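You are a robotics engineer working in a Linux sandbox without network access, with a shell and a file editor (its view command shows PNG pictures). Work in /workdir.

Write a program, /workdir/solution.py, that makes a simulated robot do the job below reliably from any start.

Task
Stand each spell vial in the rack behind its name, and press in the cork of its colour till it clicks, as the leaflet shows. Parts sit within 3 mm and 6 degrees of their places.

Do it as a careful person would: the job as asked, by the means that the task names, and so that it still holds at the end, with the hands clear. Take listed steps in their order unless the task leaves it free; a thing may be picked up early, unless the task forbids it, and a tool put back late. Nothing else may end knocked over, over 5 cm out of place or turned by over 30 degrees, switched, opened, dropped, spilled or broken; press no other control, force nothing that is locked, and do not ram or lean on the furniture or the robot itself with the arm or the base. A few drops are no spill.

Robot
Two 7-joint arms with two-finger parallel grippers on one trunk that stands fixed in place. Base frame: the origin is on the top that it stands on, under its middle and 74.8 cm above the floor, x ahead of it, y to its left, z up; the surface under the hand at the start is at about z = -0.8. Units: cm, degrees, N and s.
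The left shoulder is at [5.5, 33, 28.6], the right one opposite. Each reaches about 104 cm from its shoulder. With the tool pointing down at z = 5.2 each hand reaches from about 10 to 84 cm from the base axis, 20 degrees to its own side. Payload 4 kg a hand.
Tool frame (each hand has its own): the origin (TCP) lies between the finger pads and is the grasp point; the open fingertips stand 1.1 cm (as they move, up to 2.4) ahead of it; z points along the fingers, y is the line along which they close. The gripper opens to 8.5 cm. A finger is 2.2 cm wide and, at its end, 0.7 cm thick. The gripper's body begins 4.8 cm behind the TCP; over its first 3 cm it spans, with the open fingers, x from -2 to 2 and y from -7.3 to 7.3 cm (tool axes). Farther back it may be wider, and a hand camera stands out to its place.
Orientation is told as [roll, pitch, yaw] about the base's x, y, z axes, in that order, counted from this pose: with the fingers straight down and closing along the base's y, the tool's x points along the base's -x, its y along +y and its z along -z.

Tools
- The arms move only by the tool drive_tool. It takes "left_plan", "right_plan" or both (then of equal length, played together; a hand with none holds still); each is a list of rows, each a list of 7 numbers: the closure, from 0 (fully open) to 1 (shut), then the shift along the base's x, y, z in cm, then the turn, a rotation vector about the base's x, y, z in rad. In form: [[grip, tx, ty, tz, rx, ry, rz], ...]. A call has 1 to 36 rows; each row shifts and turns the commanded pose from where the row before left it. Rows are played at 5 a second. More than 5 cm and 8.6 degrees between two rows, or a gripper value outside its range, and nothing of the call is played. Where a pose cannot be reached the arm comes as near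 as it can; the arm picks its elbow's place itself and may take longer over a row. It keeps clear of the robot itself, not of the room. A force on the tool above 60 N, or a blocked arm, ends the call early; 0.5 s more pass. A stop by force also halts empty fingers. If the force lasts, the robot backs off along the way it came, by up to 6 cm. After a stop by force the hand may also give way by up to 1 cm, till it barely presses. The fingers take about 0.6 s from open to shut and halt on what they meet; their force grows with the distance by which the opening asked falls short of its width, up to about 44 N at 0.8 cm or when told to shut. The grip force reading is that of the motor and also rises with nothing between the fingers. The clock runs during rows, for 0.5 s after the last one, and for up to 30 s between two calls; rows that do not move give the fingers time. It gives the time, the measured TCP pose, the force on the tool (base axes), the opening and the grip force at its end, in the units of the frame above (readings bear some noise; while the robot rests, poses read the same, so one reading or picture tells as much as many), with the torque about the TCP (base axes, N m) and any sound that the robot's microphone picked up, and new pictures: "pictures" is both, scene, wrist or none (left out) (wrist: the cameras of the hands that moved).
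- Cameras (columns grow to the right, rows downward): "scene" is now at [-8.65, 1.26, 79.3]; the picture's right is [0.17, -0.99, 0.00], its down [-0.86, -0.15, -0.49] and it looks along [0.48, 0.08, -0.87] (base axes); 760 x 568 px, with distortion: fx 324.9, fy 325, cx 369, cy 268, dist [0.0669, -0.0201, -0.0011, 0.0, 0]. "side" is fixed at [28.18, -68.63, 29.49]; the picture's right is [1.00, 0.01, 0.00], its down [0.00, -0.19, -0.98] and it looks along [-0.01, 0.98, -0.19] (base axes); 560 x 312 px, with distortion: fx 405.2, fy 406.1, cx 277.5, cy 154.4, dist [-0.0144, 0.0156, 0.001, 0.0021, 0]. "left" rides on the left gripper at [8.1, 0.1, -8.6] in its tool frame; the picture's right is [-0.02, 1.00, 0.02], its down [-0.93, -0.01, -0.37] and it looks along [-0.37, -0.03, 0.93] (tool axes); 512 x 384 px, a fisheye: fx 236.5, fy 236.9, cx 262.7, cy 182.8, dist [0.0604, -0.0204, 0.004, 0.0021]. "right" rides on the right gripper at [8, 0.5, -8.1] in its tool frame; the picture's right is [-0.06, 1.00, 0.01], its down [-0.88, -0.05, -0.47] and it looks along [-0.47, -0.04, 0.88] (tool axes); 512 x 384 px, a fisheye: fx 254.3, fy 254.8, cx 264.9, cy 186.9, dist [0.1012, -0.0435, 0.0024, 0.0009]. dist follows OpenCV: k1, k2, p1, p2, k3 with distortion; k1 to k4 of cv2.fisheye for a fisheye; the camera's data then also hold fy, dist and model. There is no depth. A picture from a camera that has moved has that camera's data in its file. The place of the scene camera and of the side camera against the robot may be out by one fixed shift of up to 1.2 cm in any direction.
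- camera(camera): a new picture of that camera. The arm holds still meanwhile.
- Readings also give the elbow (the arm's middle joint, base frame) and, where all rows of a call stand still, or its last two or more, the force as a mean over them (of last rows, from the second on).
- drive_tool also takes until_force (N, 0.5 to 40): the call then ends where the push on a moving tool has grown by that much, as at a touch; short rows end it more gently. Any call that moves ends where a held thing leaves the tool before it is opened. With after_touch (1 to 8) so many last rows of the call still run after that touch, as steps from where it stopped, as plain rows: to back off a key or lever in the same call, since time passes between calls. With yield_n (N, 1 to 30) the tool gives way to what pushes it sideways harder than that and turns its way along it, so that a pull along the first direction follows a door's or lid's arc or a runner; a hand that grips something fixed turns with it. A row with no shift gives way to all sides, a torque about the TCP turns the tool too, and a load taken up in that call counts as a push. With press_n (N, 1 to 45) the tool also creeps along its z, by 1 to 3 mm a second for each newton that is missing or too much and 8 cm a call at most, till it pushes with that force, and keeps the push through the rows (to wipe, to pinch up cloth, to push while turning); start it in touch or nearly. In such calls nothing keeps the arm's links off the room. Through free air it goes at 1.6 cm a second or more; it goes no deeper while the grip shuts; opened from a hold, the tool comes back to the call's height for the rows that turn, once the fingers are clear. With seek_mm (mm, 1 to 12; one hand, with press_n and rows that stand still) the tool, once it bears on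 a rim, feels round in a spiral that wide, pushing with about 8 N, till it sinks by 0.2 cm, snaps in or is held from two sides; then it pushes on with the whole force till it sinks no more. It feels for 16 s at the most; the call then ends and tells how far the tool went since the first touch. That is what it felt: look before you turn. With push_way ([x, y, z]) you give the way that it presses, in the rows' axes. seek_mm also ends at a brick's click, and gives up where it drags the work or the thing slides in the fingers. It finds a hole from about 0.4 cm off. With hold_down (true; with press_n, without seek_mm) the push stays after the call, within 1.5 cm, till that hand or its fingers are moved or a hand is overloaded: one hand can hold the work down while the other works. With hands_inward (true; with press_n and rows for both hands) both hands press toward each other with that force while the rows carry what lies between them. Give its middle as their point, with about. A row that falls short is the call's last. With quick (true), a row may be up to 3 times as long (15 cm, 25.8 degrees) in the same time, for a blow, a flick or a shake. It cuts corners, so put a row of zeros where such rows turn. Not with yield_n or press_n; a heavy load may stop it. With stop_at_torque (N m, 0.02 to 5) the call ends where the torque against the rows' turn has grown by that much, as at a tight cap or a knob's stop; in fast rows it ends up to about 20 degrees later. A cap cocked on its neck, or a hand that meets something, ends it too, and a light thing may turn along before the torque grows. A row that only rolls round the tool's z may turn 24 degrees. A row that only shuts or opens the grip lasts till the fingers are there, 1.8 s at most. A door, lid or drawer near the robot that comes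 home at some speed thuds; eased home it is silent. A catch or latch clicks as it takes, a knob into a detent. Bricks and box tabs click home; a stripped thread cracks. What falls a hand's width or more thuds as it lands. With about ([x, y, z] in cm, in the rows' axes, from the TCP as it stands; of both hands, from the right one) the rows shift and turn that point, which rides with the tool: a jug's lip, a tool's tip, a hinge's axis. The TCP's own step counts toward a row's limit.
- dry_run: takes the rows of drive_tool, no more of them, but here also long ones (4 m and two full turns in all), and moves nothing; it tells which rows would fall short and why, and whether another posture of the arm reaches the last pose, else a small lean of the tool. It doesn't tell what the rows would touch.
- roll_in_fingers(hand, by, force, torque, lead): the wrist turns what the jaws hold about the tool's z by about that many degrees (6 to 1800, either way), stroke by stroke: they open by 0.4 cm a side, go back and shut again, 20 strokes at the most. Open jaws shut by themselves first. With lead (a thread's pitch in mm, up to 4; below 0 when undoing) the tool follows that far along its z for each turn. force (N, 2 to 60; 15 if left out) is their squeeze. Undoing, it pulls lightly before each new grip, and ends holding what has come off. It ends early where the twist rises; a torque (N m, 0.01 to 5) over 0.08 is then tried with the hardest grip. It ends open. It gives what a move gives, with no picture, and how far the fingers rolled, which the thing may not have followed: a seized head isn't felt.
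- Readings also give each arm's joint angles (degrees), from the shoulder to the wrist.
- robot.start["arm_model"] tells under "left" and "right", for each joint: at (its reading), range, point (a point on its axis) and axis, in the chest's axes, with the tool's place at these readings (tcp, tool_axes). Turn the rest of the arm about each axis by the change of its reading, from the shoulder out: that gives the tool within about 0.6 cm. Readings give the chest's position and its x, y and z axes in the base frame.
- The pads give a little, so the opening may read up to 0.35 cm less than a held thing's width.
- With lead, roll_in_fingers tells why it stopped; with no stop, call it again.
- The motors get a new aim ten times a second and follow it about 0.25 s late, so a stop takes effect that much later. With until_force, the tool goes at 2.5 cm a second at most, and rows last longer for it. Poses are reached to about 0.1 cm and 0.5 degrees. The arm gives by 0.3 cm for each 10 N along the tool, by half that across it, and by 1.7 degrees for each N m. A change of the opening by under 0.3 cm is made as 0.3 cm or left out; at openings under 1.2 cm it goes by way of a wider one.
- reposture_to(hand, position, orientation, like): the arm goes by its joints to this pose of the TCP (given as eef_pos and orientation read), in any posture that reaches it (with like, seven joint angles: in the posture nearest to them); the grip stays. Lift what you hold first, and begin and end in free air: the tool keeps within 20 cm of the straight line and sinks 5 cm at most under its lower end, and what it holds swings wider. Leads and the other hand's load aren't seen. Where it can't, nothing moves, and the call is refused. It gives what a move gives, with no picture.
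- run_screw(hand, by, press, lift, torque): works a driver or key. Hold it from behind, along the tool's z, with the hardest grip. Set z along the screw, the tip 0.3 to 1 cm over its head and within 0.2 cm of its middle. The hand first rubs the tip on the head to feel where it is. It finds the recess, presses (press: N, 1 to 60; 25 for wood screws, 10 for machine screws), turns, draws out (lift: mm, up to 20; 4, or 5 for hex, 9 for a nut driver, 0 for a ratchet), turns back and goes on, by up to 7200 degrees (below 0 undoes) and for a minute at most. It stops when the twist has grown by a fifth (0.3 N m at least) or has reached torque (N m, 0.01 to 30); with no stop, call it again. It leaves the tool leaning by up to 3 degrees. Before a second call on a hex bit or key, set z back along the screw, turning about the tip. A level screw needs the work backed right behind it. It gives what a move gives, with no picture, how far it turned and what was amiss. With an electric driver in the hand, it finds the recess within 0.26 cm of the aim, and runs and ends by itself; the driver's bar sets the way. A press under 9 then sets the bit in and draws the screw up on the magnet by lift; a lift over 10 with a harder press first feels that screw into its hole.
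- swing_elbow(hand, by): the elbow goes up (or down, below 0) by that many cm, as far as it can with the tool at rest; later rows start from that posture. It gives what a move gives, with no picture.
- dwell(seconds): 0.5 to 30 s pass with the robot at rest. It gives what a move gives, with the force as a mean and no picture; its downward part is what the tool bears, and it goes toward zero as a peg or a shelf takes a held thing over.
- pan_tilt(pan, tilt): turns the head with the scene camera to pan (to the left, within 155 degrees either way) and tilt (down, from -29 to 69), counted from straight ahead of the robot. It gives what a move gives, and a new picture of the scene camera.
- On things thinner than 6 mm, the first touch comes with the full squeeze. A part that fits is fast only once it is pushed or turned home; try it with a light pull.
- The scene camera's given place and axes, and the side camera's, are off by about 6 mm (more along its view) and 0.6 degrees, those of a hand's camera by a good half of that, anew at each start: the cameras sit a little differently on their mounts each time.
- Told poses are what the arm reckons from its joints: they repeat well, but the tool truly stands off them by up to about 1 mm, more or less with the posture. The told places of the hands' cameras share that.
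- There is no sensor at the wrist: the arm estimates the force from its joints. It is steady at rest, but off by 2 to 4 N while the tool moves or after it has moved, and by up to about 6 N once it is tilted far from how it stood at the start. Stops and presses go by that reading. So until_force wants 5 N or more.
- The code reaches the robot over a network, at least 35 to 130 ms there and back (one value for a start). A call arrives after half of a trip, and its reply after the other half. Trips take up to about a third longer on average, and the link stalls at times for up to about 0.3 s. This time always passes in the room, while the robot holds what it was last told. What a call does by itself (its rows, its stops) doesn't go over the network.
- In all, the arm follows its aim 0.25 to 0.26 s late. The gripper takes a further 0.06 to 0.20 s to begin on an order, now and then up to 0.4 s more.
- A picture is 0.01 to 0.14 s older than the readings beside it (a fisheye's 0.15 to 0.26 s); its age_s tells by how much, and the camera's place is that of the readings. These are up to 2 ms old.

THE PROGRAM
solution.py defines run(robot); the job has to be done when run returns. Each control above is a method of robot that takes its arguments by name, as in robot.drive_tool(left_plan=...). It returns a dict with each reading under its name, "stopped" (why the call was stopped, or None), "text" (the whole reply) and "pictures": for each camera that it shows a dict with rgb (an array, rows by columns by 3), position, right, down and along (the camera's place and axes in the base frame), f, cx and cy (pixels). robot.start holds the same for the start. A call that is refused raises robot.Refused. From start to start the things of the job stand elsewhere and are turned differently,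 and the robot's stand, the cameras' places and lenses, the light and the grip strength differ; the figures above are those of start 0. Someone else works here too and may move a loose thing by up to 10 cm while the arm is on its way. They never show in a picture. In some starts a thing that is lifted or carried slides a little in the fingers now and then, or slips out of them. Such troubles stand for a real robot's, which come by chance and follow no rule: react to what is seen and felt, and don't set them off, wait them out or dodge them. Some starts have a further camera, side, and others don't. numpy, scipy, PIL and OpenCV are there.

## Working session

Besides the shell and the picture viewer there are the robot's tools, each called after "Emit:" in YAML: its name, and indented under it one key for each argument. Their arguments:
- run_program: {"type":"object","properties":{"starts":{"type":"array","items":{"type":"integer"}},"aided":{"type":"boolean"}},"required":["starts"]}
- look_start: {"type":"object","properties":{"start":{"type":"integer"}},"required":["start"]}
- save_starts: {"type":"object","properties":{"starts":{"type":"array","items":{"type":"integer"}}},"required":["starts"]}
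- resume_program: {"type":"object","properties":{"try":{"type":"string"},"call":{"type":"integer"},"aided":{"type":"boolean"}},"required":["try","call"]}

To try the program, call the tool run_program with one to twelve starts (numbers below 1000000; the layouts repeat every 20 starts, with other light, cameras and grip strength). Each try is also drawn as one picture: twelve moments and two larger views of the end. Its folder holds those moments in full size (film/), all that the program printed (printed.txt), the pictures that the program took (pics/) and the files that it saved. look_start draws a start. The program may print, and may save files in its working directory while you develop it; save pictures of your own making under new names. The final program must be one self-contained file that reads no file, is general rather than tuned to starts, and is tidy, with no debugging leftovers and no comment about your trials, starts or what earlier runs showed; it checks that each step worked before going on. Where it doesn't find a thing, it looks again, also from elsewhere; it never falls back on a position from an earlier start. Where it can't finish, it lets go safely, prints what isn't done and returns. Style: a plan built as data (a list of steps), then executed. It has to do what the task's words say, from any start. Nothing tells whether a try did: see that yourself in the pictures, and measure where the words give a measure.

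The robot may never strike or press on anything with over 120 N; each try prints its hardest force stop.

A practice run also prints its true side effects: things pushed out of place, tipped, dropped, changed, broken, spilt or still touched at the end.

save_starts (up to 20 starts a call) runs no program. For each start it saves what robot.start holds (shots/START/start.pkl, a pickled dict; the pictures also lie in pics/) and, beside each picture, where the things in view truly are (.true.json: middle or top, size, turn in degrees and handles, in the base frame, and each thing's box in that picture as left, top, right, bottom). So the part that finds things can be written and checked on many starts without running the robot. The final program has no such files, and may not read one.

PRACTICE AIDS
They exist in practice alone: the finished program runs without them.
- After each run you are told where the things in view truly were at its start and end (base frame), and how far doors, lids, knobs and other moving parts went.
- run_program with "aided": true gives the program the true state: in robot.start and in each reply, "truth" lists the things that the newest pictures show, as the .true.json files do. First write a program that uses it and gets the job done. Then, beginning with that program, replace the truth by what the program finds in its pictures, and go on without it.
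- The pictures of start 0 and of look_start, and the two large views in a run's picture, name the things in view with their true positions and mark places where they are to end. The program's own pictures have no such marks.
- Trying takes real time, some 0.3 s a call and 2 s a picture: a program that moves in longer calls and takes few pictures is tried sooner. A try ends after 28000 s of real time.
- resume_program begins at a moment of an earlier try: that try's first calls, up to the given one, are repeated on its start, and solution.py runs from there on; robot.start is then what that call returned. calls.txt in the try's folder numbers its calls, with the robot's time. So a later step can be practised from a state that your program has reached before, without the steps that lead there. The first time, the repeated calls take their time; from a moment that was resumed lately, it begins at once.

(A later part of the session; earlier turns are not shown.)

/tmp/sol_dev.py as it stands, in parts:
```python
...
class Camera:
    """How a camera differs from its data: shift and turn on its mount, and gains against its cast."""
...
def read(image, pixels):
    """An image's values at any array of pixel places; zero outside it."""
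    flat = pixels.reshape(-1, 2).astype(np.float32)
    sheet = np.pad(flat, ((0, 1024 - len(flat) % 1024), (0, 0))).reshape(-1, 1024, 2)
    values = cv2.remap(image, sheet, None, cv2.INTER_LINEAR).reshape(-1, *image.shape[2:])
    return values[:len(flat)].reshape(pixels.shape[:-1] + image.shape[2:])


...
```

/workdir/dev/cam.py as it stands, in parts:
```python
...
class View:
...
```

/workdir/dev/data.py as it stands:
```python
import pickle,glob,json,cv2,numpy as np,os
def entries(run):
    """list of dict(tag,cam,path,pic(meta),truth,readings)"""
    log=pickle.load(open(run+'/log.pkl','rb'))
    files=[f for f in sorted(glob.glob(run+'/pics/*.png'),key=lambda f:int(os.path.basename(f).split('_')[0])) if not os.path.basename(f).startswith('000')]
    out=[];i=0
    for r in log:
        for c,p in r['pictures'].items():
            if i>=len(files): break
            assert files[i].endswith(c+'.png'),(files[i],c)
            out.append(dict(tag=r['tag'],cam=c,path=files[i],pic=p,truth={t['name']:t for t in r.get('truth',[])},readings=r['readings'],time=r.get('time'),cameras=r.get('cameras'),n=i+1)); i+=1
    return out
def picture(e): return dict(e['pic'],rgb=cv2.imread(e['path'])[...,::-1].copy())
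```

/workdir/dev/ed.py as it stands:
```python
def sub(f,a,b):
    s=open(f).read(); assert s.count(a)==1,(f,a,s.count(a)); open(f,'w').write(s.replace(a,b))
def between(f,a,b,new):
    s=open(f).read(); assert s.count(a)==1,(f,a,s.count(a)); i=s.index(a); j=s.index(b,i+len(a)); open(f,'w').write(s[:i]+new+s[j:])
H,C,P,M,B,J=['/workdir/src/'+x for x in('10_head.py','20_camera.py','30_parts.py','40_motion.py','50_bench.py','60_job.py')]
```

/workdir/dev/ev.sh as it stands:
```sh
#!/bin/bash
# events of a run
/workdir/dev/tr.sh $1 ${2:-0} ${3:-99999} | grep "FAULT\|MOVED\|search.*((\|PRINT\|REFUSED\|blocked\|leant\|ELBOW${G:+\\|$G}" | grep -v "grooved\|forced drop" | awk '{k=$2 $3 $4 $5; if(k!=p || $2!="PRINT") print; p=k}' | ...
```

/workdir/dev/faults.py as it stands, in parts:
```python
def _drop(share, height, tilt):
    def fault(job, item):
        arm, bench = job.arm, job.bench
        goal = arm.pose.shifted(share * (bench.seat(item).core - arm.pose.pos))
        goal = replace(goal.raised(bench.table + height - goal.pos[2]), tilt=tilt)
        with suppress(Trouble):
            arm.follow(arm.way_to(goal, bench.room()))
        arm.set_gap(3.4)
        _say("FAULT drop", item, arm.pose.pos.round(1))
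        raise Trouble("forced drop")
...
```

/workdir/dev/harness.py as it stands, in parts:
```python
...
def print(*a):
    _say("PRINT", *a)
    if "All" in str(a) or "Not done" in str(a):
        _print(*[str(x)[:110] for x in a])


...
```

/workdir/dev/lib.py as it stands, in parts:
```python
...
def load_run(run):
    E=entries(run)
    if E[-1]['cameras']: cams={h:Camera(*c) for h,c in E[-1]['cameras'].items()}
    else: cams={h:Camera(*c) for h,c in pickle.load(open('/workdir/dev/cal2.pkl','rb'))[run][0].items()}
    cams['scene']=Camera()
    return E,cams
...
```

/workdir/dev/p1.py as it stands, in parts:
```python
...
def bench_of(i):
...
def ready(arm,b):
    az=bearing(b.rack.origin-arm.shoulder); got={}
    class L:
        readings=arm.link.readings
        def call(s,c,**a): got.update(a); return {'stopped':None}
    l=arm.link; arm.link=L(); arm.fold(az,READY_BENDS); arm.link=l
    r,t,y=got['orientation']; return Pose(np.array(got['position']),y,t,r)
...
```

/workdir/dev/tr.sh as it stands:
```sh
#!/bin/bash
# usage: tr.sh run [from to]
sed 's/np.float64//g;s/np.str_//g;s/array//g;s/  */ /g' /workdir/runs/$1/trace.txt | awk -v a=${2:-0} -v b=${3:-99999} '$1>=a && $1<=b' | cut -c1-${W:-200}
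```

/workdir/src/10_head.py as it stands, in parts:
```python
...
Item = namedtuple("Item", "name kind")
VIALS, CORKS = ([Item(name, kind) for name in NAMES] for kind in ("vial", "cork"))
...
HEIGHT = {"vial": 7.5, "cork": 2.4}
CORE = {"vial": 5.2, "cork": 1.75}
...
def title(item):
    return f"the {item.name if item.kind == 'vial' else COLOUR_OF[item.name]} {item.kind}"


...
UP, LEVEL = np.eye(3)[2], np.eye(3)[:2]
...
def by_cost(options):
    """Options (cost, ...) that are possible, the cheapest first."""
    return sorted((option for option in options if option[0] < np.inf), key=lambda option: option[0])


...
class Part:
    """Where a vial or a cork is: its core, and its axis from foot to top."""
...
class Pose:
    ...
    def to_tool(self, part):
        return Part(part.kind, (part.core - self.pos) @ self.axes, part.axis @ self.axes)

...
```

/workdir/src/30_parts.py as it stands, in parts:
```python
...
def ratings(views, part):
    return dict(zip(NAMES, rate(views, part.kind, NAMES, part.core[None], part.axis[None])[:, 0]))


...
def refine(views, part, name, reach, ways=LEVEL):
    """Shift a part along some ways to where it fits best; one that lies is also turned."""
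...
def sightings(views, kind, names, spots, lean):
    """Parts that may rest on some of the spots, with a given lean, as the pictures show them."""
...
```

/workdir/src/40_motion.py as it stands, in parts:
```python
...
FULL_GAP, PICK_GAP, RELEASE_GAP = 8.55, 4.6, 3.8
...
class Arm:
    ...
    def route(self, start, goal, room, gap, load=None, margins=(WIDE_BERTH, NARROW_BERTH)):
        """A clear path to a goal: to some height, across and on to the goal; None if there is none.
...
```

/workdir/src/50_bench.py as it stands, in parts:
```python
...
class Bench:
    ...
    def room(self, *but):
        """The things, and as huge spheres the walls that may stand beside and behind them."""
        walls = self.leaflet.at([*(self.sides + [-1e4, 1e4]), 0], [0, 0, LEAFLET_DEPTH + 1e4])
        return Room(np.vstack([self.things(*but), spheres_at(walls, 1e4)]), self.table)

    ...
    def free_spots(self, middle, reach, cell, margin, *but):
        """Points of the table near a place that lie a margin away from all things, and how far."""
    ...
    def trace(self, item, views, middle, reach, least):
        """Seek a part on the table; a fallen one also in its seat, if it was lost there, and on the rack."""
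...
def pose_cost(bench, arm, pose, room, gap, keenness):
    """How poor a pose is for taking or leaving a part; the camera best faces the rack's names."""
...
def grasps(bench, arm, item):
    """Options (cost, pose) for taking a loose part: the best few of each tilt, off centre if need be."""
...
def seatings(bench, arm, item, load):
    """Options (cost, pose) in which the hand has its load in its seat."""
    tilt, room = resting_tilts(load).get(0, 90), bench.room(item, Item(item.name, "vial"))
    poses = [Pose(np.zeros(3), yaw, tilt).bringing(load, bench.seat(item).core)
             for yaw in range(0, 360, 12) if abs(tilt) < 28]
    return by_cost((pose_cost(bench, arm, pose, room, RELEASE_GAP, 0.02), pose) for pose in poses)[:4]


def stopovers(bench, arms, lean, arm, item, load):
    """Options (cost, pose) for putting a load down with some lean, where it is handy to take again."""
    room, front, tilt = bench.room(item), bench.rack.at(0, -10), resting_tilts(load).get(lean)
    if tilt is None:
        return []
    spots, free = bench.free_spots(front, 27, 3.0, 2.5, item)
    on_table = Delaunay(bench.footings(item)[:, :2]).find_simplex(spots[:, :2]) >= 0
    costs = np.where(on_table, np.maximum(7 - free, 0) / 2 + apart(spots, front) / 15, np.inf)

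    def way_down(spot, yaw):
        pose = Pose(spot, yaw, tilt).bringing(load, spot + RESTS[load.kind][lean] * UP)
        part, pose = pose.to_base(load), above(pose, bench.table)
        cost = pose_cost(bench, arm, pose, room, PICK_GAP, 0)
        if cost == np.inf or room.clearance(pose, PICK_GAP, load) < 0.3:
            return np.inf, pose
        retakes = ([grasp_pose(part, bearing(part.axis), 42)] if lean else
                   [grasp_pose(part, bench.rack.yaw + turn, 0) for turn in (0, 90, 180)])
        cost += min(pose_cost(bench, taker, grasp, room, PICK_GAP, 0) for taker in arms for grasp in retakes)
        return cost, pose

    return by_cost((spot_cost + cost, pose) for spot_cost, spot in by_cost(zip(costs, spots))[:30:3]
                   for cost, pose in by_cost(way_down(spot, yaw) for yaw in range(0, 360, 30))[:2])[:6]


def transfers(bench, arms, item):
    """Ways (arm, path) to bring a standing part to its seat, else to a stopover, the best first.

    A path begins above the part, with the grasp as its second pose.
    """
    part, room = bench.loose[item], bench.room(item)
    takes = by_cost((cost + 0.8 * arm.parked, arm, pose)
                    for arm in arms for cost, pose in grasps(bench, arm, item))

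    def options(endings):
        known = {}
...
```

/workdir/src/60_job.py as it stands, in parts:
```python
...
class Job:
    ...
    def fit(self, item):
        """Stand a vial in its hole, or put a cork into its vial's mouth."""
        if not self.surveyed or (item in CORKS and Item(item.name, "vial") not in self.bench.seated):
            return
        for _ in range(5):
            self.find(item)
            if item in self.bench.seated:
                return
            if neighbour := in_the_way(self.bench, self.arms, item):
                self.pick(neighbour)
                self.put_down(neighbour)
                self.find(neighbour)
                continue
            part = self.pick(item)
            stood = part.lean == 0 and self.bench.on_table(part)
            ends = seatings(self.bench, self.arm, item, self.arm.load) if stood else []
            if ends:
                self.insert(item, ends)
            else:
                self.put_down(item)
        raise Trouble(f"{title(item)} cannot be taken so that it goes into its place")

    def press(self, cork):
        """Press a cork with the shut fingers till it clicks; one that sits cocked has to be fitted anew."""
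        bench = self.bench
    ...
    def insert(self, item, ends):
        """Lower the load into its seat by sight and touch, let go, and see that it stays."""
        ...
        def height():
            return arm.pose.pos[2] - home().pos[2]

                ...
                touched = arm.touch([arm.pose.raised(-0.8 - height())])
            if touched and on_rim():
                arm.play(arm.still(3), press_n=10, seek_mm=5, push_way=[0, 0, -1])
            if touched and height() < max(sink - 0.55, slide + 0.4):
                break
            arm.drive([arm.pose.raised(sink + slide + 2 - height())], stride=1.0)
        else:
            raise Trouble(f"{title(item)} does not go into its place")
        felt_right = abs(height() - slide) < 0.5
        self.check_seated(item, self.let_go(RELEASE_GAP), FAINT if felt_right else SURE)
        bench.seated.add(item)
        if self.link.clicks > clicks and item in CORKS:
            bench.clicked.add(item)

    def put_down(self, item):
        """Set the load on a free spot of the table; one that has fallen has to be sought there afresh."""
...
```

View /workdir/pics/m2.png

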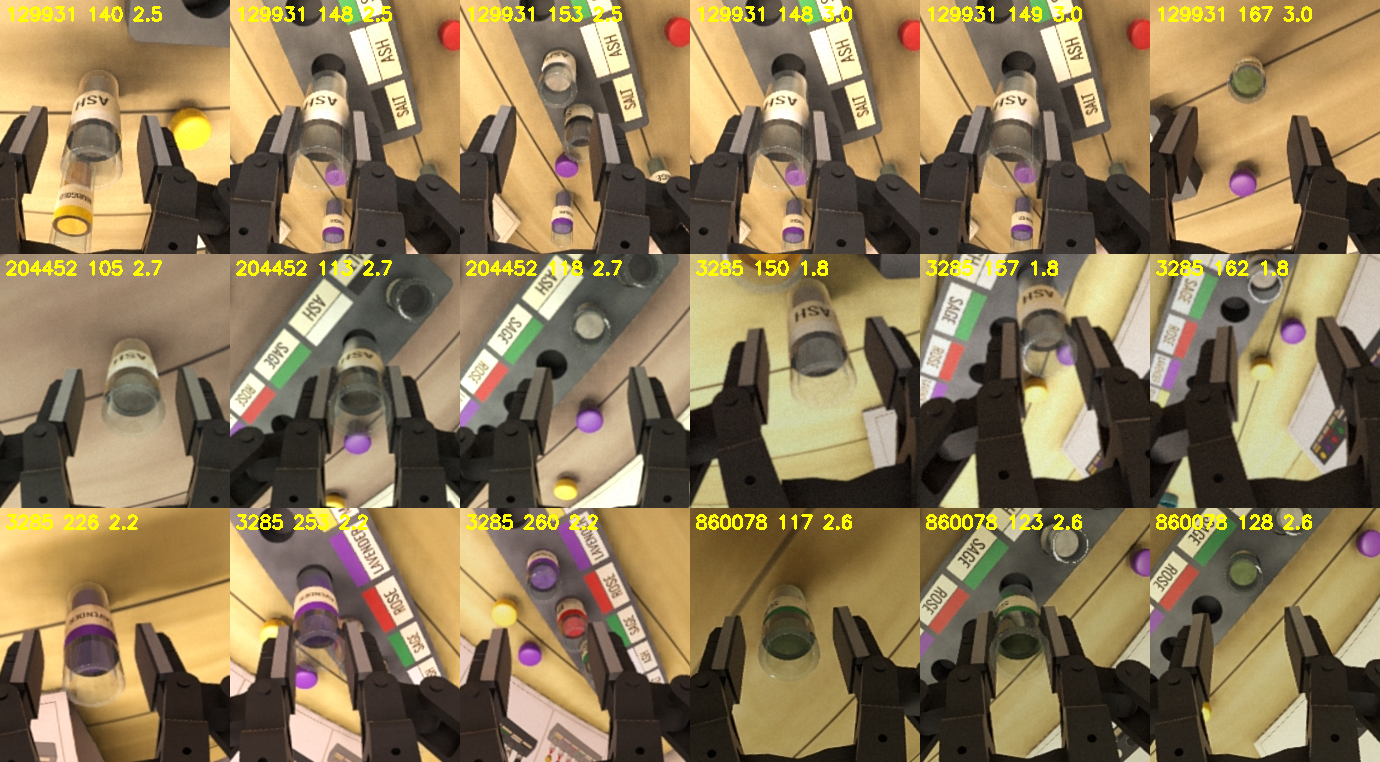

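View /workdir/pics/m3.png

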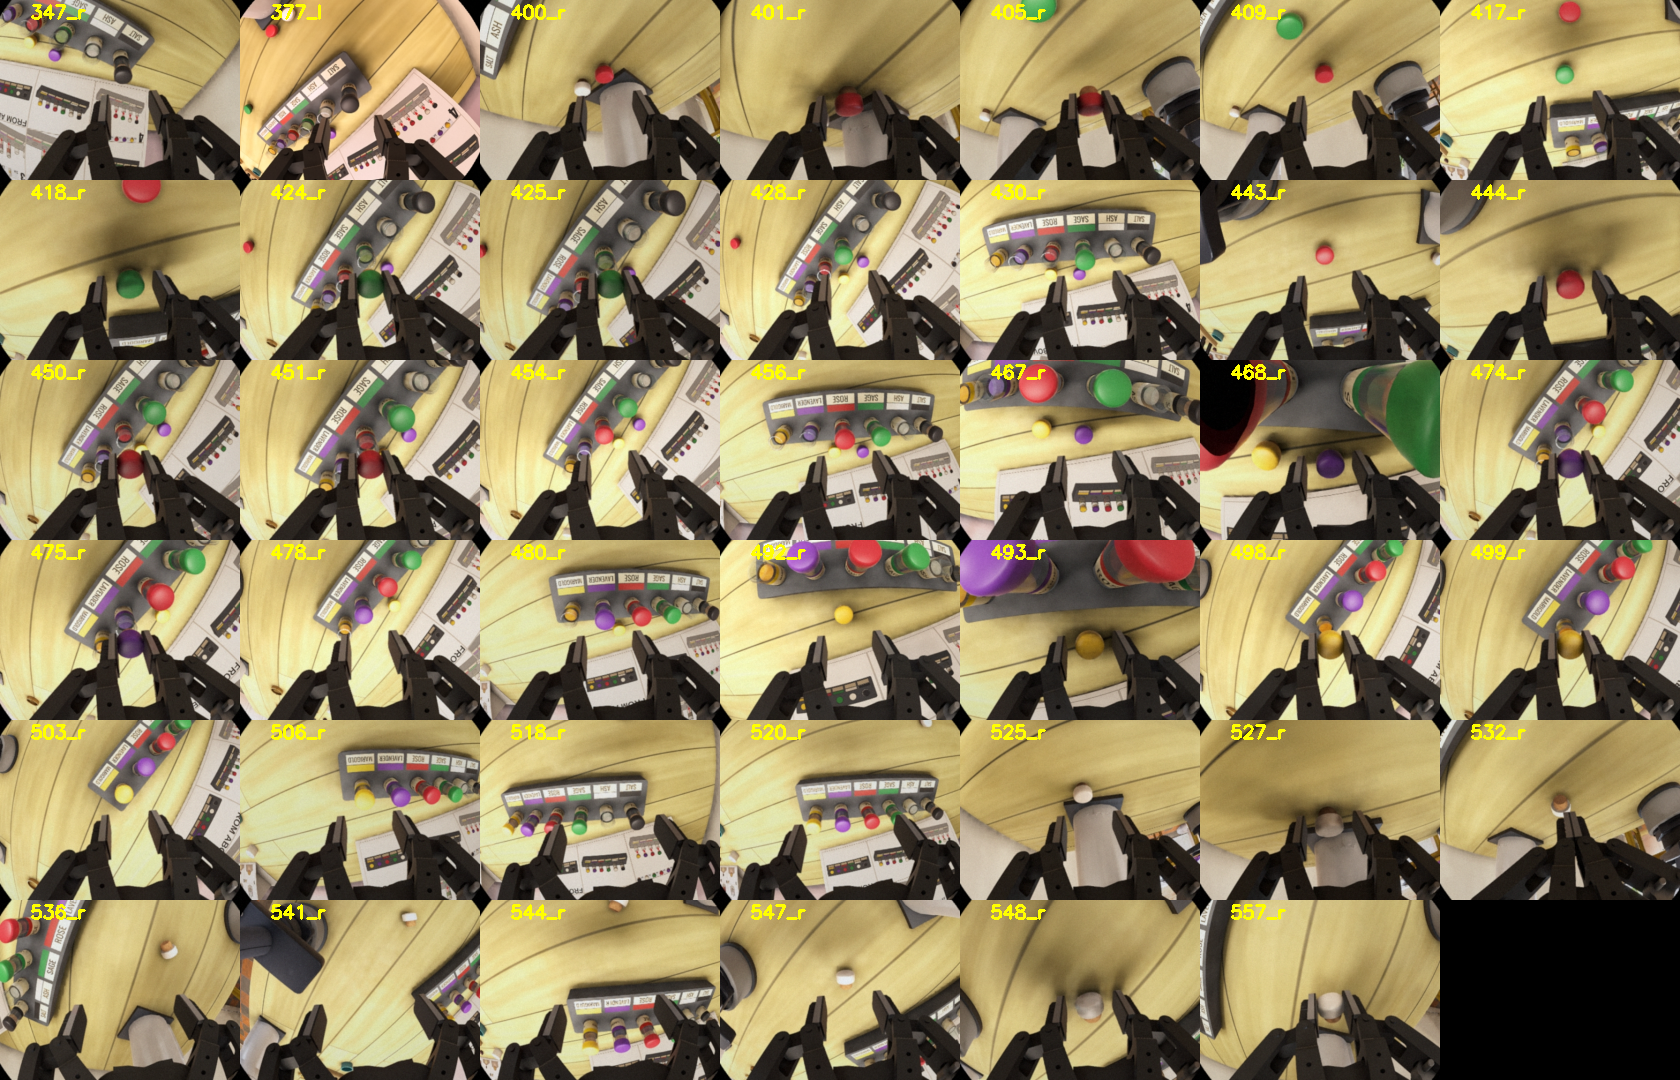

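```bash
cd /workdir && sed -n '405,418p;520,533p' runs/046_start3285/calls.txt | tr '\n' ';'; echo; cat > /tmp/a4.py <<'EOF'
import sys; sys.path.insert(0,'/workdir/dev')
from p1 import *
import cam as _c
_t=_c.truth; _c.truth=lambda k:_t(3285)
d=json.load(open('/workdir/runs/046_start3285/pics/443_right.json')); im=cv2.imread('/workdir/runs/046_start3285/pics/443_right.png')[...,::-1]
job,b=bench_of(3285); red=sightings([View(dict(d,rgb=im),Camera())],'cork',['rose'],b.free_spots(np.array([12,12,0.]),12,.45,-9)[0],0)[0]; print(red.core)
it=Item('ash','cork')
for dx,dy in ((0,0),(-.3,0),(0,.3),(0,-.3),(-.3,.3),(-.3,-.3),(.3,.3)):
    job,b=bench_of(3285)
    for o in VIALS+CORKS[:1]: b.loose.pop(o); b.seated.add(o)
    b.loose[Item('rose','cork')]=red
    b.loose[it].core[:2]+=dx,dy
    for a in job.arms: a.parked=True
    a=job.arms[0]; G=grasps(b,a,it)
    print(dx,dy,[(round(float(c),1),round(p.yaw),p.tilt) for c,p in G])
    if G:
        load=G[0][1].to_tool(b.loose[it]); print('   seat',[(round(p.yaw)) for c,p in seatings(b,a,it,load)],'stop',[(p.pos[:2].round().tolist(),p.yaw) for c,p in stopovers(b,job.arms,0,a,it,load)])
    t0=time.time()
    print('  ',[(round(path[1].yaw),path[-1].pos[:2].round().tolist(),bool(arm.route(ready(arm,b),path[0],b.room(),PICK_GAP))) for arm,path in itertools.islice(transfers(b,job.arms,it),12)],'%.0fs'%(time.time()-t0))
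EOF
python /tmp/a4.py
```

```text
405 817.5 s drive_tool;406 818.7 s drive_tool;407 820.3 s drive_tool;408 820.5 s dry_run;409 823.6 s drive_tool;410 825.0 s drive_tool;411 825.8 s drive_tool;412 827.9 s drive_tool;413 828.9 s drive_tool;414 829.9 s drive_tool;415 830.8 s drive_tool;416 831.8 s drive_tool;417 832.8 s drive_tool;418 834.1 s drive_tool;520 1047.5 s drive_tool;521 1048.7 s drive_tool;522 1050.0 s drive_tool;523 1050.1 s dry_run;524 1051.1 s drive_tool;525 1051.9 s drive_tool;526 1052.6 s drive_tool;527 1053.4 s drive_tool;528 1054.2 s drive_tool;529 1054.9 s drive_tool;530 1055.9 s drive_tool;531 1057.3 s drive_tool;532 1059.1 s drive_tool;533 1064.4 s reposture_to;
[11.80839282 10.77979436  0.95      ]
0 0 [(5.0, 176, -25), (5.0, 168, -25), (5.5, 160, -25)]
   seat [48, 96, 108, 36] stop [([21.0, 22.0], 30), ([21.0, 19.0], 30), ([21.0, 17.0], 0), ([6.0, 17.0], 0), ([7.0, 16.0], 150), ([21.0, 16.0], 30)]
   [(176, [7.0, 16.0], True), (168, [7.0, 16.0], True), (160, [7.0, 16.0], True)] 3s
-0.3 0 [(5.8, 176, -25), (5.8, 168, -25)]
   seat [48, 96, 108, 36] stop [([21.0, 22.0], 30), ([21.0, 19.0], 30), ([21.0, 17.0], 0), ([6.0, 17.0], 0), ([7.0, 16.0], 150), ([21.0, 16.0], 30)]
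   [(176, [7.0, 16.0], True), (168, [7.0, 16.0], True)] 3s
0 0.3 [(5.0, 168, -25), (5.6, 160, -25)]
   seat [48, 96, 108, 36] stop [([21.0, 22.0], 30), ([21.0, 19.0], 30), ([21.0, 17.0], 0), ([6.0, 17.0], 0), ([7.0, 16.0], 150), ([21.0, 16.0], 30)]
   [(168, [7.0, 16.0], True), (160, [7.0, 16.0], True)] 2s
0 -0.3 [(4.9, 176, -25), (4.9, 168, -25), (5.4, 160, -25)]
   seat [48, 96, 108, 36] stop [([21.0, 22.0], 30), ([21.0, 19.0], 30), ([21.0, 17.0], 0), ([6.0, 17.0], 0), ([7.0, 16.0], 150), ([21.0, 16.0], 30)]
   [(176, [7.0, 16.0], True), (168, [7.0, 16.0], True), (160, [7.0, 16.0], True)] 3s
-0.3 0.3 [(5.8, 168, -25), (5.9, 176, -25)]
   seat [48, 96, 108, 36] stop [([21.0, 22.0], 30), ([21.0, 19.0], 30), ([21.0, 17.0], 0), ([6.0, 17.0], 0), ([7.0, 16.0], 150), ([21.0, 16.0], 30)]
   [(168, [7.0, 16.0], True), (176, [7.0, 16.0], True)] 3s
-0.3 -0.3 [(5.7, 176, -25), (5.8, 168, -25)]
   seat [48, 96, 108, 36] stop [([21.0, 22.0], 30), ([21.0, 19.0], 30), ([21.0, 17.0], 0), ([6.0, 17.0], 0), ([7.0, 16.0], 150), ([21.0, 16.0], 30)]
   [(176, [7.0, 16.0], True), (168, [7.0, 16.0], True)] 3s
0.3 0.3 [(4.1, 168, -25), (4.7, 160, -25), (5.6, 152, -25)]
   seat [48, 96, 108, 36] stop [([21.0, 22.0], 30), ([21.0, 19.0], 30), ([21.0, 17.0], 0), ([6.0, 17.0], 0), ([7.0, 16.0], 150), ([21.0, 16.0], 30)]
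   [(168, [7.0, 16.0], True), (160, [7.0, 16.0], True), (152, [7.0, 16.0], True)] 4s
```

```bash
cd /workdir && cat src/[1-6]*.py dev/harness.py > solution.py
```

```text
(no output)
```

Emit:
run_program:
  starts: [3285,129931,204452,860078]
  aided: true

```text
start 3285: the program ran to its end; ended at 1486 s after 694 calls; force stops 0; side effects: none; picture: runs/047_start3285/film.png
truly, at the start (base frame, cm): salt vial middle [13.8, 45.5, 2.9], turned 117.0 degrees; ash vial middle [37.4, 3.2, 2.9], turned 92.0 degrees; sage vial middle [22.0, 40.7, 2.9], turned -163.0 degrees; rose vial middle [18.7, -1.2, 2.9], turned -64.0 degrees; lavender vial middle [31.4, 50.3, 2.9], turned -96.0 degrees; marigold vial middle [32.2, 1.8, 2.9], turned 131.0 degrees; black cork middle [16.0, 16.3, 0.4], turned -68.0 degrees; white cork middle [14.5, 34.9, 0.4], turned -61.0 degrees; green cork middle [20.4, 9.5, 0.4], turned -81.0 degrees; red cork middle [14.1, 30.2, 0.4], turned -93.0 degrees; purple cork middle [39.6, 23.9, 0.4], turned -111.0 degrees; yellow cork middle [38.9, 18.0, 0.4], turned -96.0 degrees; leaflet middle [53.1, 29.8, 12.5], turned -77.0 degrees; vial rack middle [31.2, 22.4, 1.0], turned -91.0 degrees
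truly, at the end (base frame, cm): salt vial middle [33.1, 34.9, 3.9], turned 54.0 degrees; ash vial middle [33.0, 29.9, 3.9], turned 33.0 degrees; sage vial middle [32.9, 24.9, 3.9], turned -123.0 degrees; rose vial middle [32.8, 19.9, 3.9], turned -124.0 degrees; lavender vial middle [32.6, 14.9, 3.9], turned -39.0 degrees; marigold vial middle [32.5, 9.9, 3.9], turned 148.0 degrees; black cork middle [33.1, 34.9, 7.8], turned -32.0 degrees; white cork middle [33.0, 29.9, 7.8], turned -101.0 degrees; green cork middle [32.9, 24.9, 7.8], turned -130.0 degrees; red cork middle [32.8, 19.9, 7.8], turned -129.0 degrees; purple cork middle [32.6, 14.9, 7.8], turned -170.0 degrees; yellow cork middle [32.5, 9.9, 7.8], turned -144.0 degrees
All vials stand corked in the rack.

start 129931: the program ran to its end; ended at 1190 s after 673 calls; force stops 0; side effects: none; picture: runs/047_start129931/film.png
truly, at the start (base frame, cm): salt vial middle [26.1, 41.9, 3.6], turned 177.0 degrees; ash vial middle [40.7, -1.4, 3.6], turned -83.0 degrees; sage vial middle [32.0, 41.3, 3.6], turned 144.0 degrees; rose vial middle [14.7, 0.5, 3.6], turned -118.0 degrees; lavender vial middle [44.3, 41.7, 3.6], turned 117.0 degrees; marigold vial middle [47.6, -3.4, 3.6], turned -102.0 degrees; black cork middle [17.1, 18.6, 1.0], turned -55.0 degrees; white cork middle [21.9, 20.1, 1.0], turned -113.0 degrees; green cork middle [19.8, 11.5, 1.0], turned -130.0 degrees; red cork middle [25.6, 26.2, 1.0], turned -128.0 degrees; purple cork middle [41.1, 35.8, 1.0], turned 1.0 degrees; yellow cork middle [43.3, 4.4, 1.0], turned -101.0 degrees; vial rack middle [33.9, 16.6, 1.6], turned -95.0 degrees; leaflet middle [61.6, 23.5, 13.1], turned -92.0 degrees
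truly, at the end (base frame, cm): salt vial middle [36.7, 29.0, 4.6], turned -123.0 degrees; ash vial middle [36.2, 23.9, 4.6], turned -17.0 degrees; sage vial middle [35.7, 19.0, 4.6], turned 147.0 degrees; rose vial middle [35.3, 14.0, 4.6], turned -168.0 degrees; lavender vial middle [34.9, 9.0, 4.6], turned -160.0 degrees; marigold vial middle [34.4, 4.0, 4.6], turned -46.0 degrees; black cork middle [36.7, 29.0, 8.5], turned -96.0 degrees; white cork middle [36.2, 23.9, 8.5], turned -165.0 degrees; green cork middle [35.7, 19.0, 8.5], turned 177.0 degrees; red cork middle [35.3, 14.0, 8.5], turned 175.0 degrees; purple cork middle [34.9, 9.0, 8.5], turned 127.0 degrees; yellow cork middle [34.4, 4.0, 8.5], turned -53.0 degrees
All vials stand corked in the rack.

start 204452: the program ran to its end; ended at 691 s after 349 calls; force stops 0; side effects: none; picture: runs/047_start204452/film.png
truly, at the start (base frame, cm): salt vial middle [9.3, 13.9, 3.4], turned 155.0 degrees; ash vial middle [28.3, -16.0, 3.4], turned -91.0 degrees; sage vial middle [24.5, 41.0, 3.4], turned 166.0 degrees; rose vial middle [34.9, -11.6, 3.4], turned -80.0 degrees; lavender vial middle [16.2, 31.9, 3.4], turned -88.0 degrees; marigold vial middle [44.0, -15.4, 3.4], turned -108.0 degrees; black cork middle [16.5, 7.6, 0.8], turned -59.0 degrees; white cork middle [11.7, 25.3, 0.8], turned -87.0 degrees; green cork middle [9.7, 2.4, 0.8], turned -51.0 degrees; red cork middle [10.9, 8.5, 0.8], turned -68.0 degrees; purple cork middle [36.2, 10.4, 0.8], turned -113.0 degrees; yellow cork middle [42.6, 2.5, 0.8], turned -81.0 degrees; leaflet middle [54.2, 10.2, 12.9], turned -76.0 degrees; vial rack middle [28.3, 8.8, 1.4], turned -77.0 degrees; votive candle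 middle [49.4, -38.8, 1.4], turned -25.0 degrees; candle cup middle [37.9, -39.9, 0.8], turned -88.0 degrees
truly, at the end (base frame, cm): salt vial middle [27.0, 21.4, 4.4], turned 150.0 degrees; ash vial middle [28.1, 16.6, 4.4], turned -108.0 degrees; sage vial middle [29.3, 11.7, 4.4], turned -166.0 degrees; rose vial middle [30.4, 6.8, 4.4], turned -128.0 degrees; lavender vial middle [31.6, 1.9, 4.4], turned -160.0 degrees; marigold vial middle [32.8, -3.0, 4.4], turned -149.0 degrees; black cork middle [27.0, 21.4, 8.2], turned -93.0 degrees; white cork middle [28.1, 16.6, 8.2], turned 19.0 degrees; green cork middle [29.3, 11.7, 8.2], turned -125.0 degrees; red cork middle [30.4, 6.8, 8.2], turned -111.0 degrees; purple cork middle [31.6, 1.9, 8.2], turned -157.0 degrees; yellow cork middle [32.8, -3.0, 8.2], turned -50.0 degrees
All vials stand corked in the rack.

start 860078: the program ran to its end; ended at 619 s after 330 calls; force stops 0; side effects: none; picture: runs/047_start860078/film.png
truly, at the start (base frame, cm): salt vial middle [21.2, 20.0, 3.4], turned -123.0 degrees; ash vial middle [42.2, -31.1, 3.4], turned -132.0 degrees; sage vial middle [31.8, 34.4, 3.4], turned -86.0 degrees; rose vial middle [11.9, -10.8, 3.4], turned -107.0 degrees; lavender vial middle [47.9, 16.9, 3.4], turned -128.0 degrees; marigold vial middle [45.6, -23.4, 3.4], turned -61.0 degrees; black cork middle [26.7, 4.4, 0.9], turned -101.0 degrees; white cork middle [15.6, 9.0, 0.9], turned -123.0 degrees; green cork middle [22.2, -10.4, 0.9], turned -95.0 degrees; red cork middle [21.7, 6.4, 0.9], turned 132.0 degrees; purple cork middle [48.4, 10.6, 0.9], turned -103.0 degrees; yellow cork middle [40.8, -13.2, 0.9], turned 143.0 degrees; leaflet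 middle [62.0, 2.5, 12.9], turned -100.0 degrees; vial rack middle [36.1, 1.7, 1.5], turned -104.0 degrees
truly, at the end (base frame, cm): salt vial middle [40.8, 13.5, 4.4], turned -119.0 degrees; ash vial middle [39.5, 8.6, 4.4], turned -171.0 degrees; sage vial middle [38.3, 3.7, 4.4], turned -81.0 degrees; rose vial middle [37.0, -1.1, 4.4], turned -43.0 degrees; lavender vial middle [35.9, -6.0, 4.4], turned -96.0 degrees; marigold vial middle [34.6, -10.8, 4.4], turned 4.0 degrees; black cork middle [40.8, 13.5, 8.3], turned -48.0 degrees; white cork middle [39.5, 8.6, 8.3], turned -166.0 degrees; green cork middle [38.3, 3.7, 8.3], turned -43.0 degrees; red cork middle [37.0, -1.1, 8.3], turned 88.0 degrees; purple cork middle [35.9, -6.0, 8.3], turned -92.0 degrees; yellow cork middle [34.6, -10.8, 8.3], turned 90.0 degrees
All vials stand corked in the rack.
```

```bash
cd /workdir && cat src/[1-6]*.py > solution.py; for s in 3285 129931 204452 860078; do echo "== $s"; G="slide [1-9]\|slide 0.[1-9]\|left the tool\|stopped" dev/ev.sh 047_start$s | grep -v ", 0, 0, 0.[0-3][0-9]*, err"; done; grep -h "load.*slide" runs/0[2-4]*/trace.txt | wc -l
```

```text
== 3285
 442.9 drive_tool insert.carry.approach [stopped in row 4 left hand: the held thing left the tool; the commanded pose is now the m
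 442.9 PRINT fit: the left arm was stopped in row 4 left hand: the held thing left the tool; the commanded pose is now the measure
 448.8 MOVED marigold vial [32.2, 1.8, 2.9] -> [20.9, -15.6, 0.4] tilt 90 
 799.4 search marigold vial 27.1s [ 19.6, -15. , 0.5], 90, 162, 0.78, err [0.07 0.11 0.06] tilt 90
 893.4 search marigold vial 6.2s [18.1, -0.6, 0.5], 90, 31, 0.85, err [0.1 0.06 0.06] tilt 90
1048.3 search marigold vial 12.6s [ 9.1, 10.8, 4.4], 0, 0, 0.79, err [-0.04 0.09 0.06] tilt 0
1241.0 PRINT fit: no arm has a clear way there
1448.9 load 118 slide 0.91 err [-0.06 0.04 0.05] tilt 0 gap 2.56
1485.5 PRINT All vials stand corked in the rack.
1485.5 ELBOW most outward 10.8
== 129931
 235.1 load 19 slide 2.27 err [-0. 0.04 0.13] tilt 0 gap 2.49
 236.9 load 20 slide 2.03 err [0.02 0.03 0.15] tilt 0 gap 2.49
 278.8 drive_tool insert.carry.approach [stopped in row 3 left hand: the held thing left the tool; the commanded pose is now the m
 278.8 PRINT fit: the left arm was stopped in row 3 left hand: the held thing left the tool; the commanded pose is now the measure
 314.1 MOVED sage vial [32.0, 41.3, 3.6] -> [30.3, 47.7, 1.1] tilt 90 
 356.7 search sage vial 6.3s [29.9, 49.2, 1.1], 90, 105, 0.96, err [-0.06 0.1 0. ] tilt 90
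 449.9 search sage vial 6.2s [20.9, -6.2, 1.1], 90, -151, 0.91, err [ 0.01 -0.04 0. ] tilt 90
 515.0 search sage vial 6.2s [ 8.9, 11.5, 1.1], 90, 147, 0.81, err [-0.09 -0.09 0. ] tilt 90
 620.4 search sage vial 6.5s [ 8.9, 11.6, 5.1], 0, 0, 1.01, err [-0.06 0.11 0. ] tilt 0
 807.7 load 65 slide 2.42 err [0.12 0.18 2.1 ] tilt 1 gap 2.4
 809.7 load 66 slide 2.38 err [0.19 0.21 2.1 ] tilt 2 gap 2.4
 825.5 drive_tool insert [the left tool went since the first touch: [0.32, 0.06, -2.6], stopped in row 3 left hand: it sank and be
1189.7 PRINT All vials stand corked in the rack.
1189.7 ELBOW most outward 12.8
== 204452
 197.2 load 20 slide 2.61 err [ 0.09 -0.04 0.05] tilt 1 gap 2.48
 317.8 load 39 slide 2.21 err [ 0.14 -0.11 2.22] tilt 1 gap 2.48
 319.8 load 40 slide 2.21 err [ 0.14 -0.1 2.22] tilt 1 gap 2.48
 409.4 PRINT fit: no arm has a clear way there
 691.4 PRINT All vials stand corked in the rack.
 691.4 ELBOW most outward 1.5
== 860078
 618.6 PRINT All vials stand corked in the rack.
 618.6 ELBOW most outward 13.4
730
```

```bash
cd /workdir && cat > /tmp/s1.py <<'EOF'
import sys; sys.path.insert(0,'/workdir/dev')
from lib import *
C=[]
for tr in sorted(glob.glob('/workdir/runs/0[1-4]*/trace.txt')):
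    run=os.path.dirname(tr); L=[]
    for m in re.finditer(r'load (\d+) slide ([\d.]+) err \[([^\]]*)\] tilt (\d+)',open(tr).read()):
        err=np.array(m[3].split(),float)
        if int(m[4])<6 and (float(m[2])>.2 or err[2]>.3): L.append((int(m[1]),float(m[2]),err))
    if not L: continue
    try: E,cams=load_run(run)
    except Exception: continue
    for n,s,err in L:
        if n>len(E): continue
        e=E[n-1]
        if not e['tag'][1]: continue
        it=Item(*e['tag'][1]); t=e['truth'].get(title(it)[4:])
        if not t: continue
        v=View(picture(e),cams[e['cam']]); v.clear=np.ones_like(v.clear)
        held=Part(it.kind,np.array(t['centre'])+err+(CORE[it.kind]-HEIGHT[it.kind]/2)*UP); most=.4*HEIGHT[it.kind]
        slid=refine([v],replace(held,core=held.core-most/2*UP),it.name,most/2,UP[None]); was,now=(ratings([v],p)[it.name] for p in(held,slid))
        near=ratings([v],refine([v],held,it.name,0,UP[None]))[it.name]
        C.append((it.kind,abs(held.core[2]-slid.core[2]-err[2])<.5,run[-15:],n,it.name,'true %.1f est %.1f was %.2f near %.2f now %.2f'%(err[2],held.core[2]-slid.core[2],was,near,now)))
for c in sorted(C): print(*c)
EOF
python /tmp/s1.py | sed 's/^.*runs.//' | awk '{k=$1 $2 $3 $5; if(k!=p) print; p=k}'; W=200 dev/tr.sh 047_start129931 795 835
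```

```text
cork False s/047_start3285 118 marigold true 0.1 est 0.9 was 0.68 near 0.68 now 0.81
vial False 023_start555512 20 ash true 0.1 est 2.3 was 0.58 near 0.59 now 0.70
vial False 043_start222224 20 ash true -0.1 est 1.8 was 0.72 near 0.74 now 0.94
vial False 043_start987645 14 salt true 0.1 est 0.6 was 1.15 near 1.21 now 1.22
vial False 047_start129931 19 ash true 0.1 est 2.3 was 0.62 near 0.62 now 0.90
vial False 047_start204452 20 ash true 0.1 est 2.6 was 0.62 near 0.60 now 0.83
vial False ns/024_start116 19 ash true 0.0 est 2.6 was 0.57 near 0.57 now 0.89
vial False s/034_start1150 24 sage true 0.0 est 1.4 was 0.55 near 0.57 now 0.77
vial False uns/012_start48 19 ash true 0.1 est 1.8 was 0.81 near 0.81 now 0.94
vial False uns/015_start64 19 ash true 0.0 est 2.0 was 0.74 near 0.75 now 1.01
vial False uns/015_start67 19 ash true 0.1 est 2.7 was 0.59 near 0.60 now 0.74
vial False uns/015_start71 19 ash true -0.2 est 2.7 was 0.80 near 0.80 now 1.07
vial False uns/016_start84 19 ash true -0.1 est 1.8 was 0.80 near 0.78 now 1.01
vial False uns/016_start91 19 ash true -0.0 est 2.1 was 0.80 near 0.82 now 0.98
vial False uns/016_start97 19 ash true -0.0 est 2.4 was 0.59 near 0.60 now 0.73
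vial False uns/019_start84 19 ash true -0.0 est 2.0 was 0.73 near 0.74 now 1.12
vial True /043_start31400 35 lavender true 0.2 est 0.3 was 0.78 near 1.00 now 1.00
vial True 047_start129931 43 sage true 0.3 est 0.0 was 0.93 near 0.95 now 0.94
vial True 047_start129931 65 marigold true 2.1 est 2.4 was 0.29 near 0.30 now 1.06
vial True 047_start204452 39 marigold true 2.2 est 2.2 was 0.31 near 0.31 now 0.93
vial True ns/019_start105 30 sage true 0.4 est 0.4 was 0.77 near 0.97 now 0.97
vial True s/034_start1003 24 sage true 0.3 est 0.3 was 0.84 near 0.94 now 0.94
vial True s/034_start1085 32 sage true 0.3 est 0.2 was 0.71 near 0.83 now 0.83
vial True s/034_start1085 42 lavender true 0.3 est 0.3 was 0.76 near 0.93 now 0.93
vial True s/037_start1150 34 lavender true 0.2 est 0.3 was 0.79 near 0.96 now 0.96
vial True uns/011_start23 19 ash true 1.7 est 1.7 was 0.58 near 0.57 now 0.82
vial True uns/011_start28 14 salt true 2.0 est 1.9 was 0.27 near 0.21 now 1.09
vial True uns/012_start48 24 sage true 1.2 est 1.1 was 0.42 near 0.37 now 0.92
vial True uns/015_start60 34 lavender true 0.3 est 0.3 was 0.78 near 0.92 now 0.91
vial True uns/015_start70 20 ash true 0.3 est 0.3 was 0.64 near 0.71 now 0.71
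vial True uns/015_start72 19 ash true 2.4 est 2.6 was 0.65 near 0.57 now 0.99
vial True uns/016_start97 44 sage true 0.9 est 1.0 was 0.24 near 0.47 now 0.87
vial True uns/019_start97 47 lavender true 0.5 est 0.6 was 0.46 near 1.02 now 1.01
 800.3 confirm 64 marigold vial 0.98 err [0.03 0.07 0. ] tilt 0
 802.9 picked marigold vial left [47.6 -3.4 9.6] 0 0 gap 2.4 q [ 36. 45. -10. 80. 8. 55. 133.]
 807.7 load 65 slide 2.42 err [0.12 0.18 2.1 ] tilt 1 gap 2.4
 809.7 load 66 slide 2.38 err [0.19 0.21 2.1 ] tilt 2 gap 2.4
 812.0 touch True above end 5.42 [0.4, 0.3, 1.0]
 813.2 touch True above end 5.42 [0.5, 0.2, 0.8]
 825.5 drive_tool fit.insert ['the left tool went since the first touch: [0.32, 0.06, -2.6]', 'stopped in row 3 (left hand): it sank and bears again, or is held from two sides; the commanded pose is n
 828.5 seated 67 0.93 err [-0.05 0.06 0. ] tilt 0
 834.6 fold left (0.0, 85.0, 108.0) [ 36. 0. -4. 85. -0. 108. 130.]
```

```bash
cd /workdir && cat > /tmp/e.py <<'EOF'
import sys; sys.path.insert(0,'/workdir/dev')
from ed import *
sub(J,'''        felt_right = abs(height() - slide) < 0.5
''','''        felt_right = -0.5 < height() < slide + 0.5
''')
sub(J,'''                with suppress(Trouble):
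                    self.put_down(item)
''','''                try:
                    self.put_down(item)
                except Trouble as trouble:
                    print(f"recover: {trouble}")
''')
sub(B,'''    def way_down(spot, yaw):''','''    def way_down(spot_cost, spot, yaw):''')
sub(B,'''        cost = pose_cost(bench, arm, pose, room, PICK_GAP, 0)
        if cost ==''','''        cost = spot_cost + pose_cost(bench, arm, pose, room, PICK_GAP, 0)
        if cost ==''')
between(B,'''    return by_cost((spot_cost + cost, pose) for''','''

def transfers''','''    handy = by_cost(zip(costs, spots))[:30:3]
    return by_cost(option for yaw in range(0, 360, 30)
                   for option in by_cost(way_down(*choice, yaw) for choice in handy)[:1])
''')
EOF
python /tmp/e.py && awk 'length>110' src/*.py; sed -n '/^def stopovers/,/^def transfers/p' src/50_bench.py; python /tmp/a4.py | cut -c1-330 | head -10; (python dev/p1.py 0 1 2 3 4 5 6 7 8 9 & python dev/p1.py 10 11 12 13 14 15 16 17 18 19; wait) | sort -n | grep "FAIL\|>\|#"; cat dev/faults.py; cat /tmp/f.py
```

```text
def stopovers(bench, arms, lean, arm, item, load):
    """Options (cost, pose) for putting a load down with some lean, where it is handy to take again."""
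    room, front, tilt = bench.room(item), bench.rack.at(0, -10), resting_tilts(load).get(lean)
    if tilt is None:
        return []
    spots, free = bench.free_spots(front, 27, 3.0, 2.5, item)
    on_table = Delaunay(bench.footings(item)[:, :2]).find_simplex(spots[:, :2]) >= 0
    costs = np.where(on_table, np.maximum(7 - free, 0) / 2 + apart(spots, front) / 15, np.inf)

    def way_down(spot_cost, spot, yaw):
        pose = Pose(spot, yaw, tilt).bringing(load, spot + RESTS[load.kind][lean] * UP)
        part, pose = pose.to_base(load), above(pose, bench.table)
        cost = spot_cost + pose_cost(bench, arm, pose, room, PICK_GAP, 0)
        if cost == np.inf or room.clearance(pose, PICK_GAP, load) < 0.3:
            return np.inf, pose
        retakes = ([grasp_pose(part, bearing(part.axis), 42)] if lean else
                   [grasp_pose(part, bench.rack.yaw + turn, 0) for turn in (0, 90, 180)])
        cost += min(pose_cost(bench, taker, grasp, room, PICK_GAP, 0) for taker in arms for grasp in retakes)
        return cost, pose

    handy = by_cost(zip(costs, spots))[:30:3]
    return by_cost(option for yaw in range(0, 360, 30)
                   for option in by_cost(way_down(*choice, yaw) for choice in handy)[:1])


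def transfers(bench, arms, item):
[11.80839282 10.77979436  0.95      ]
0 0 [(5.0, 176, -25), (5.0, 168, -25), (5.5, 160, -25)]
   seat [48, 96, 108, 36] stop [([21.0, 22.0], 30), ([21.0, 17.0], 0), ([7.0, 16.0], 150), ([7.0, 17.0], 180), ([16.0, 17.0], 210), ([15.0, 17.0], 240), ([6.0, 16.0], 120), ([6.0, 17.0], 330), ([15.0, 2.0], 270)]
   [(176, [7.0, 16.0], True), (168, [7.0, 16.0], True), (160, [7.0, 16.0], True), (176, [7.0, 17.0], True), (168, [7.0, 17.0], True), (160, [7.0, 17.0], True)] 4s
-0.3 0 [(5.8, 176, -25), (5.8, 168, -25)]
   seat [48, 96, 108, 36] stop [([21.0, 22.0], 30), ([21.0, 17.0], 0), ([7.0, 16.0], 150), ([7.0, 17.0], 180), ([16.0, 17.0], 210), ([15.0, 17.0], 240), ([6.0, 16.0], 120), ([6.0, 17.0], 330), ([15.0, 2.0], 270)]
   [(176, [7.0, 16.0], True), (168, [7.0, 16.0], True), (176, [5.0, 17.0], True), (168, [7.0, 17.0], True)] 5s
0 0.3 [(5.0, 168, -25), (5.6, 160, -25)]
   seat [48, 96, 108, 36] stop [([21.0, 22.0], 30), ([21.0, 17.0], 0), ([7.0, 16.0], 150), ([7.0, 17.0], 180), ([16.0, 17.0], 210), ([15.0, 17.0], 240), ([6.0, 16.0], 120), ([6.0, 17.0], 330), ([15.0, 2.0], 270)]
   [(168, [7.0, 16.0], True), (160, [7.0, 16.0], True), (168, [7.0, 17.0], True), (160, [7.0, 17.0], True)] 3s
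4 T1.7 r-25 l+0 r-35> r+0 l+0 r+0 r+0 r+0 r+0 r+15 r+0 r+15 r+0


def _drop(share, height, tilt):
    def fault(job, item):
        arm, bench = job.arm, job.bench
        goal = arm.pose.shifted(share * (bench.seat(item).core - arm.pose.pos))
        goal = replace(goal.raised(bench.table + height - goal.pos[2]), tilt=tilt)
        with suppress(Trouble):
            arm.follow(arm.way_to(goal, bench.room()))
        arm.set_gap(3.4)
        _say("FAULT drop", item, arm.pose.pos.round(1))
        raise Trouble("forced drop")
    return fault

_FAULTS={("sage","vial"): _drop(.35,14,20),("marigold","vial"): _drop(.3,13,-20),("ash","cork"): _drop(.1,9,0),("rose","cork"): _drop(.5,13,10),("lavender","cork"): _drop(.5,14,0)}
```

```bash
cd /workdir && echo '_FAULTS={("sage","vial"): _drop(.35,14,20),("ash","cork"): _drop(.1,9,0),("rose","cork"): _drop(.5,13,10)}' > /tmp/f.py; cat src/[1-6]*.py dev/faults.py /tmp/f.py dev/harness.py > solution.py
```

```text
(no output)
```

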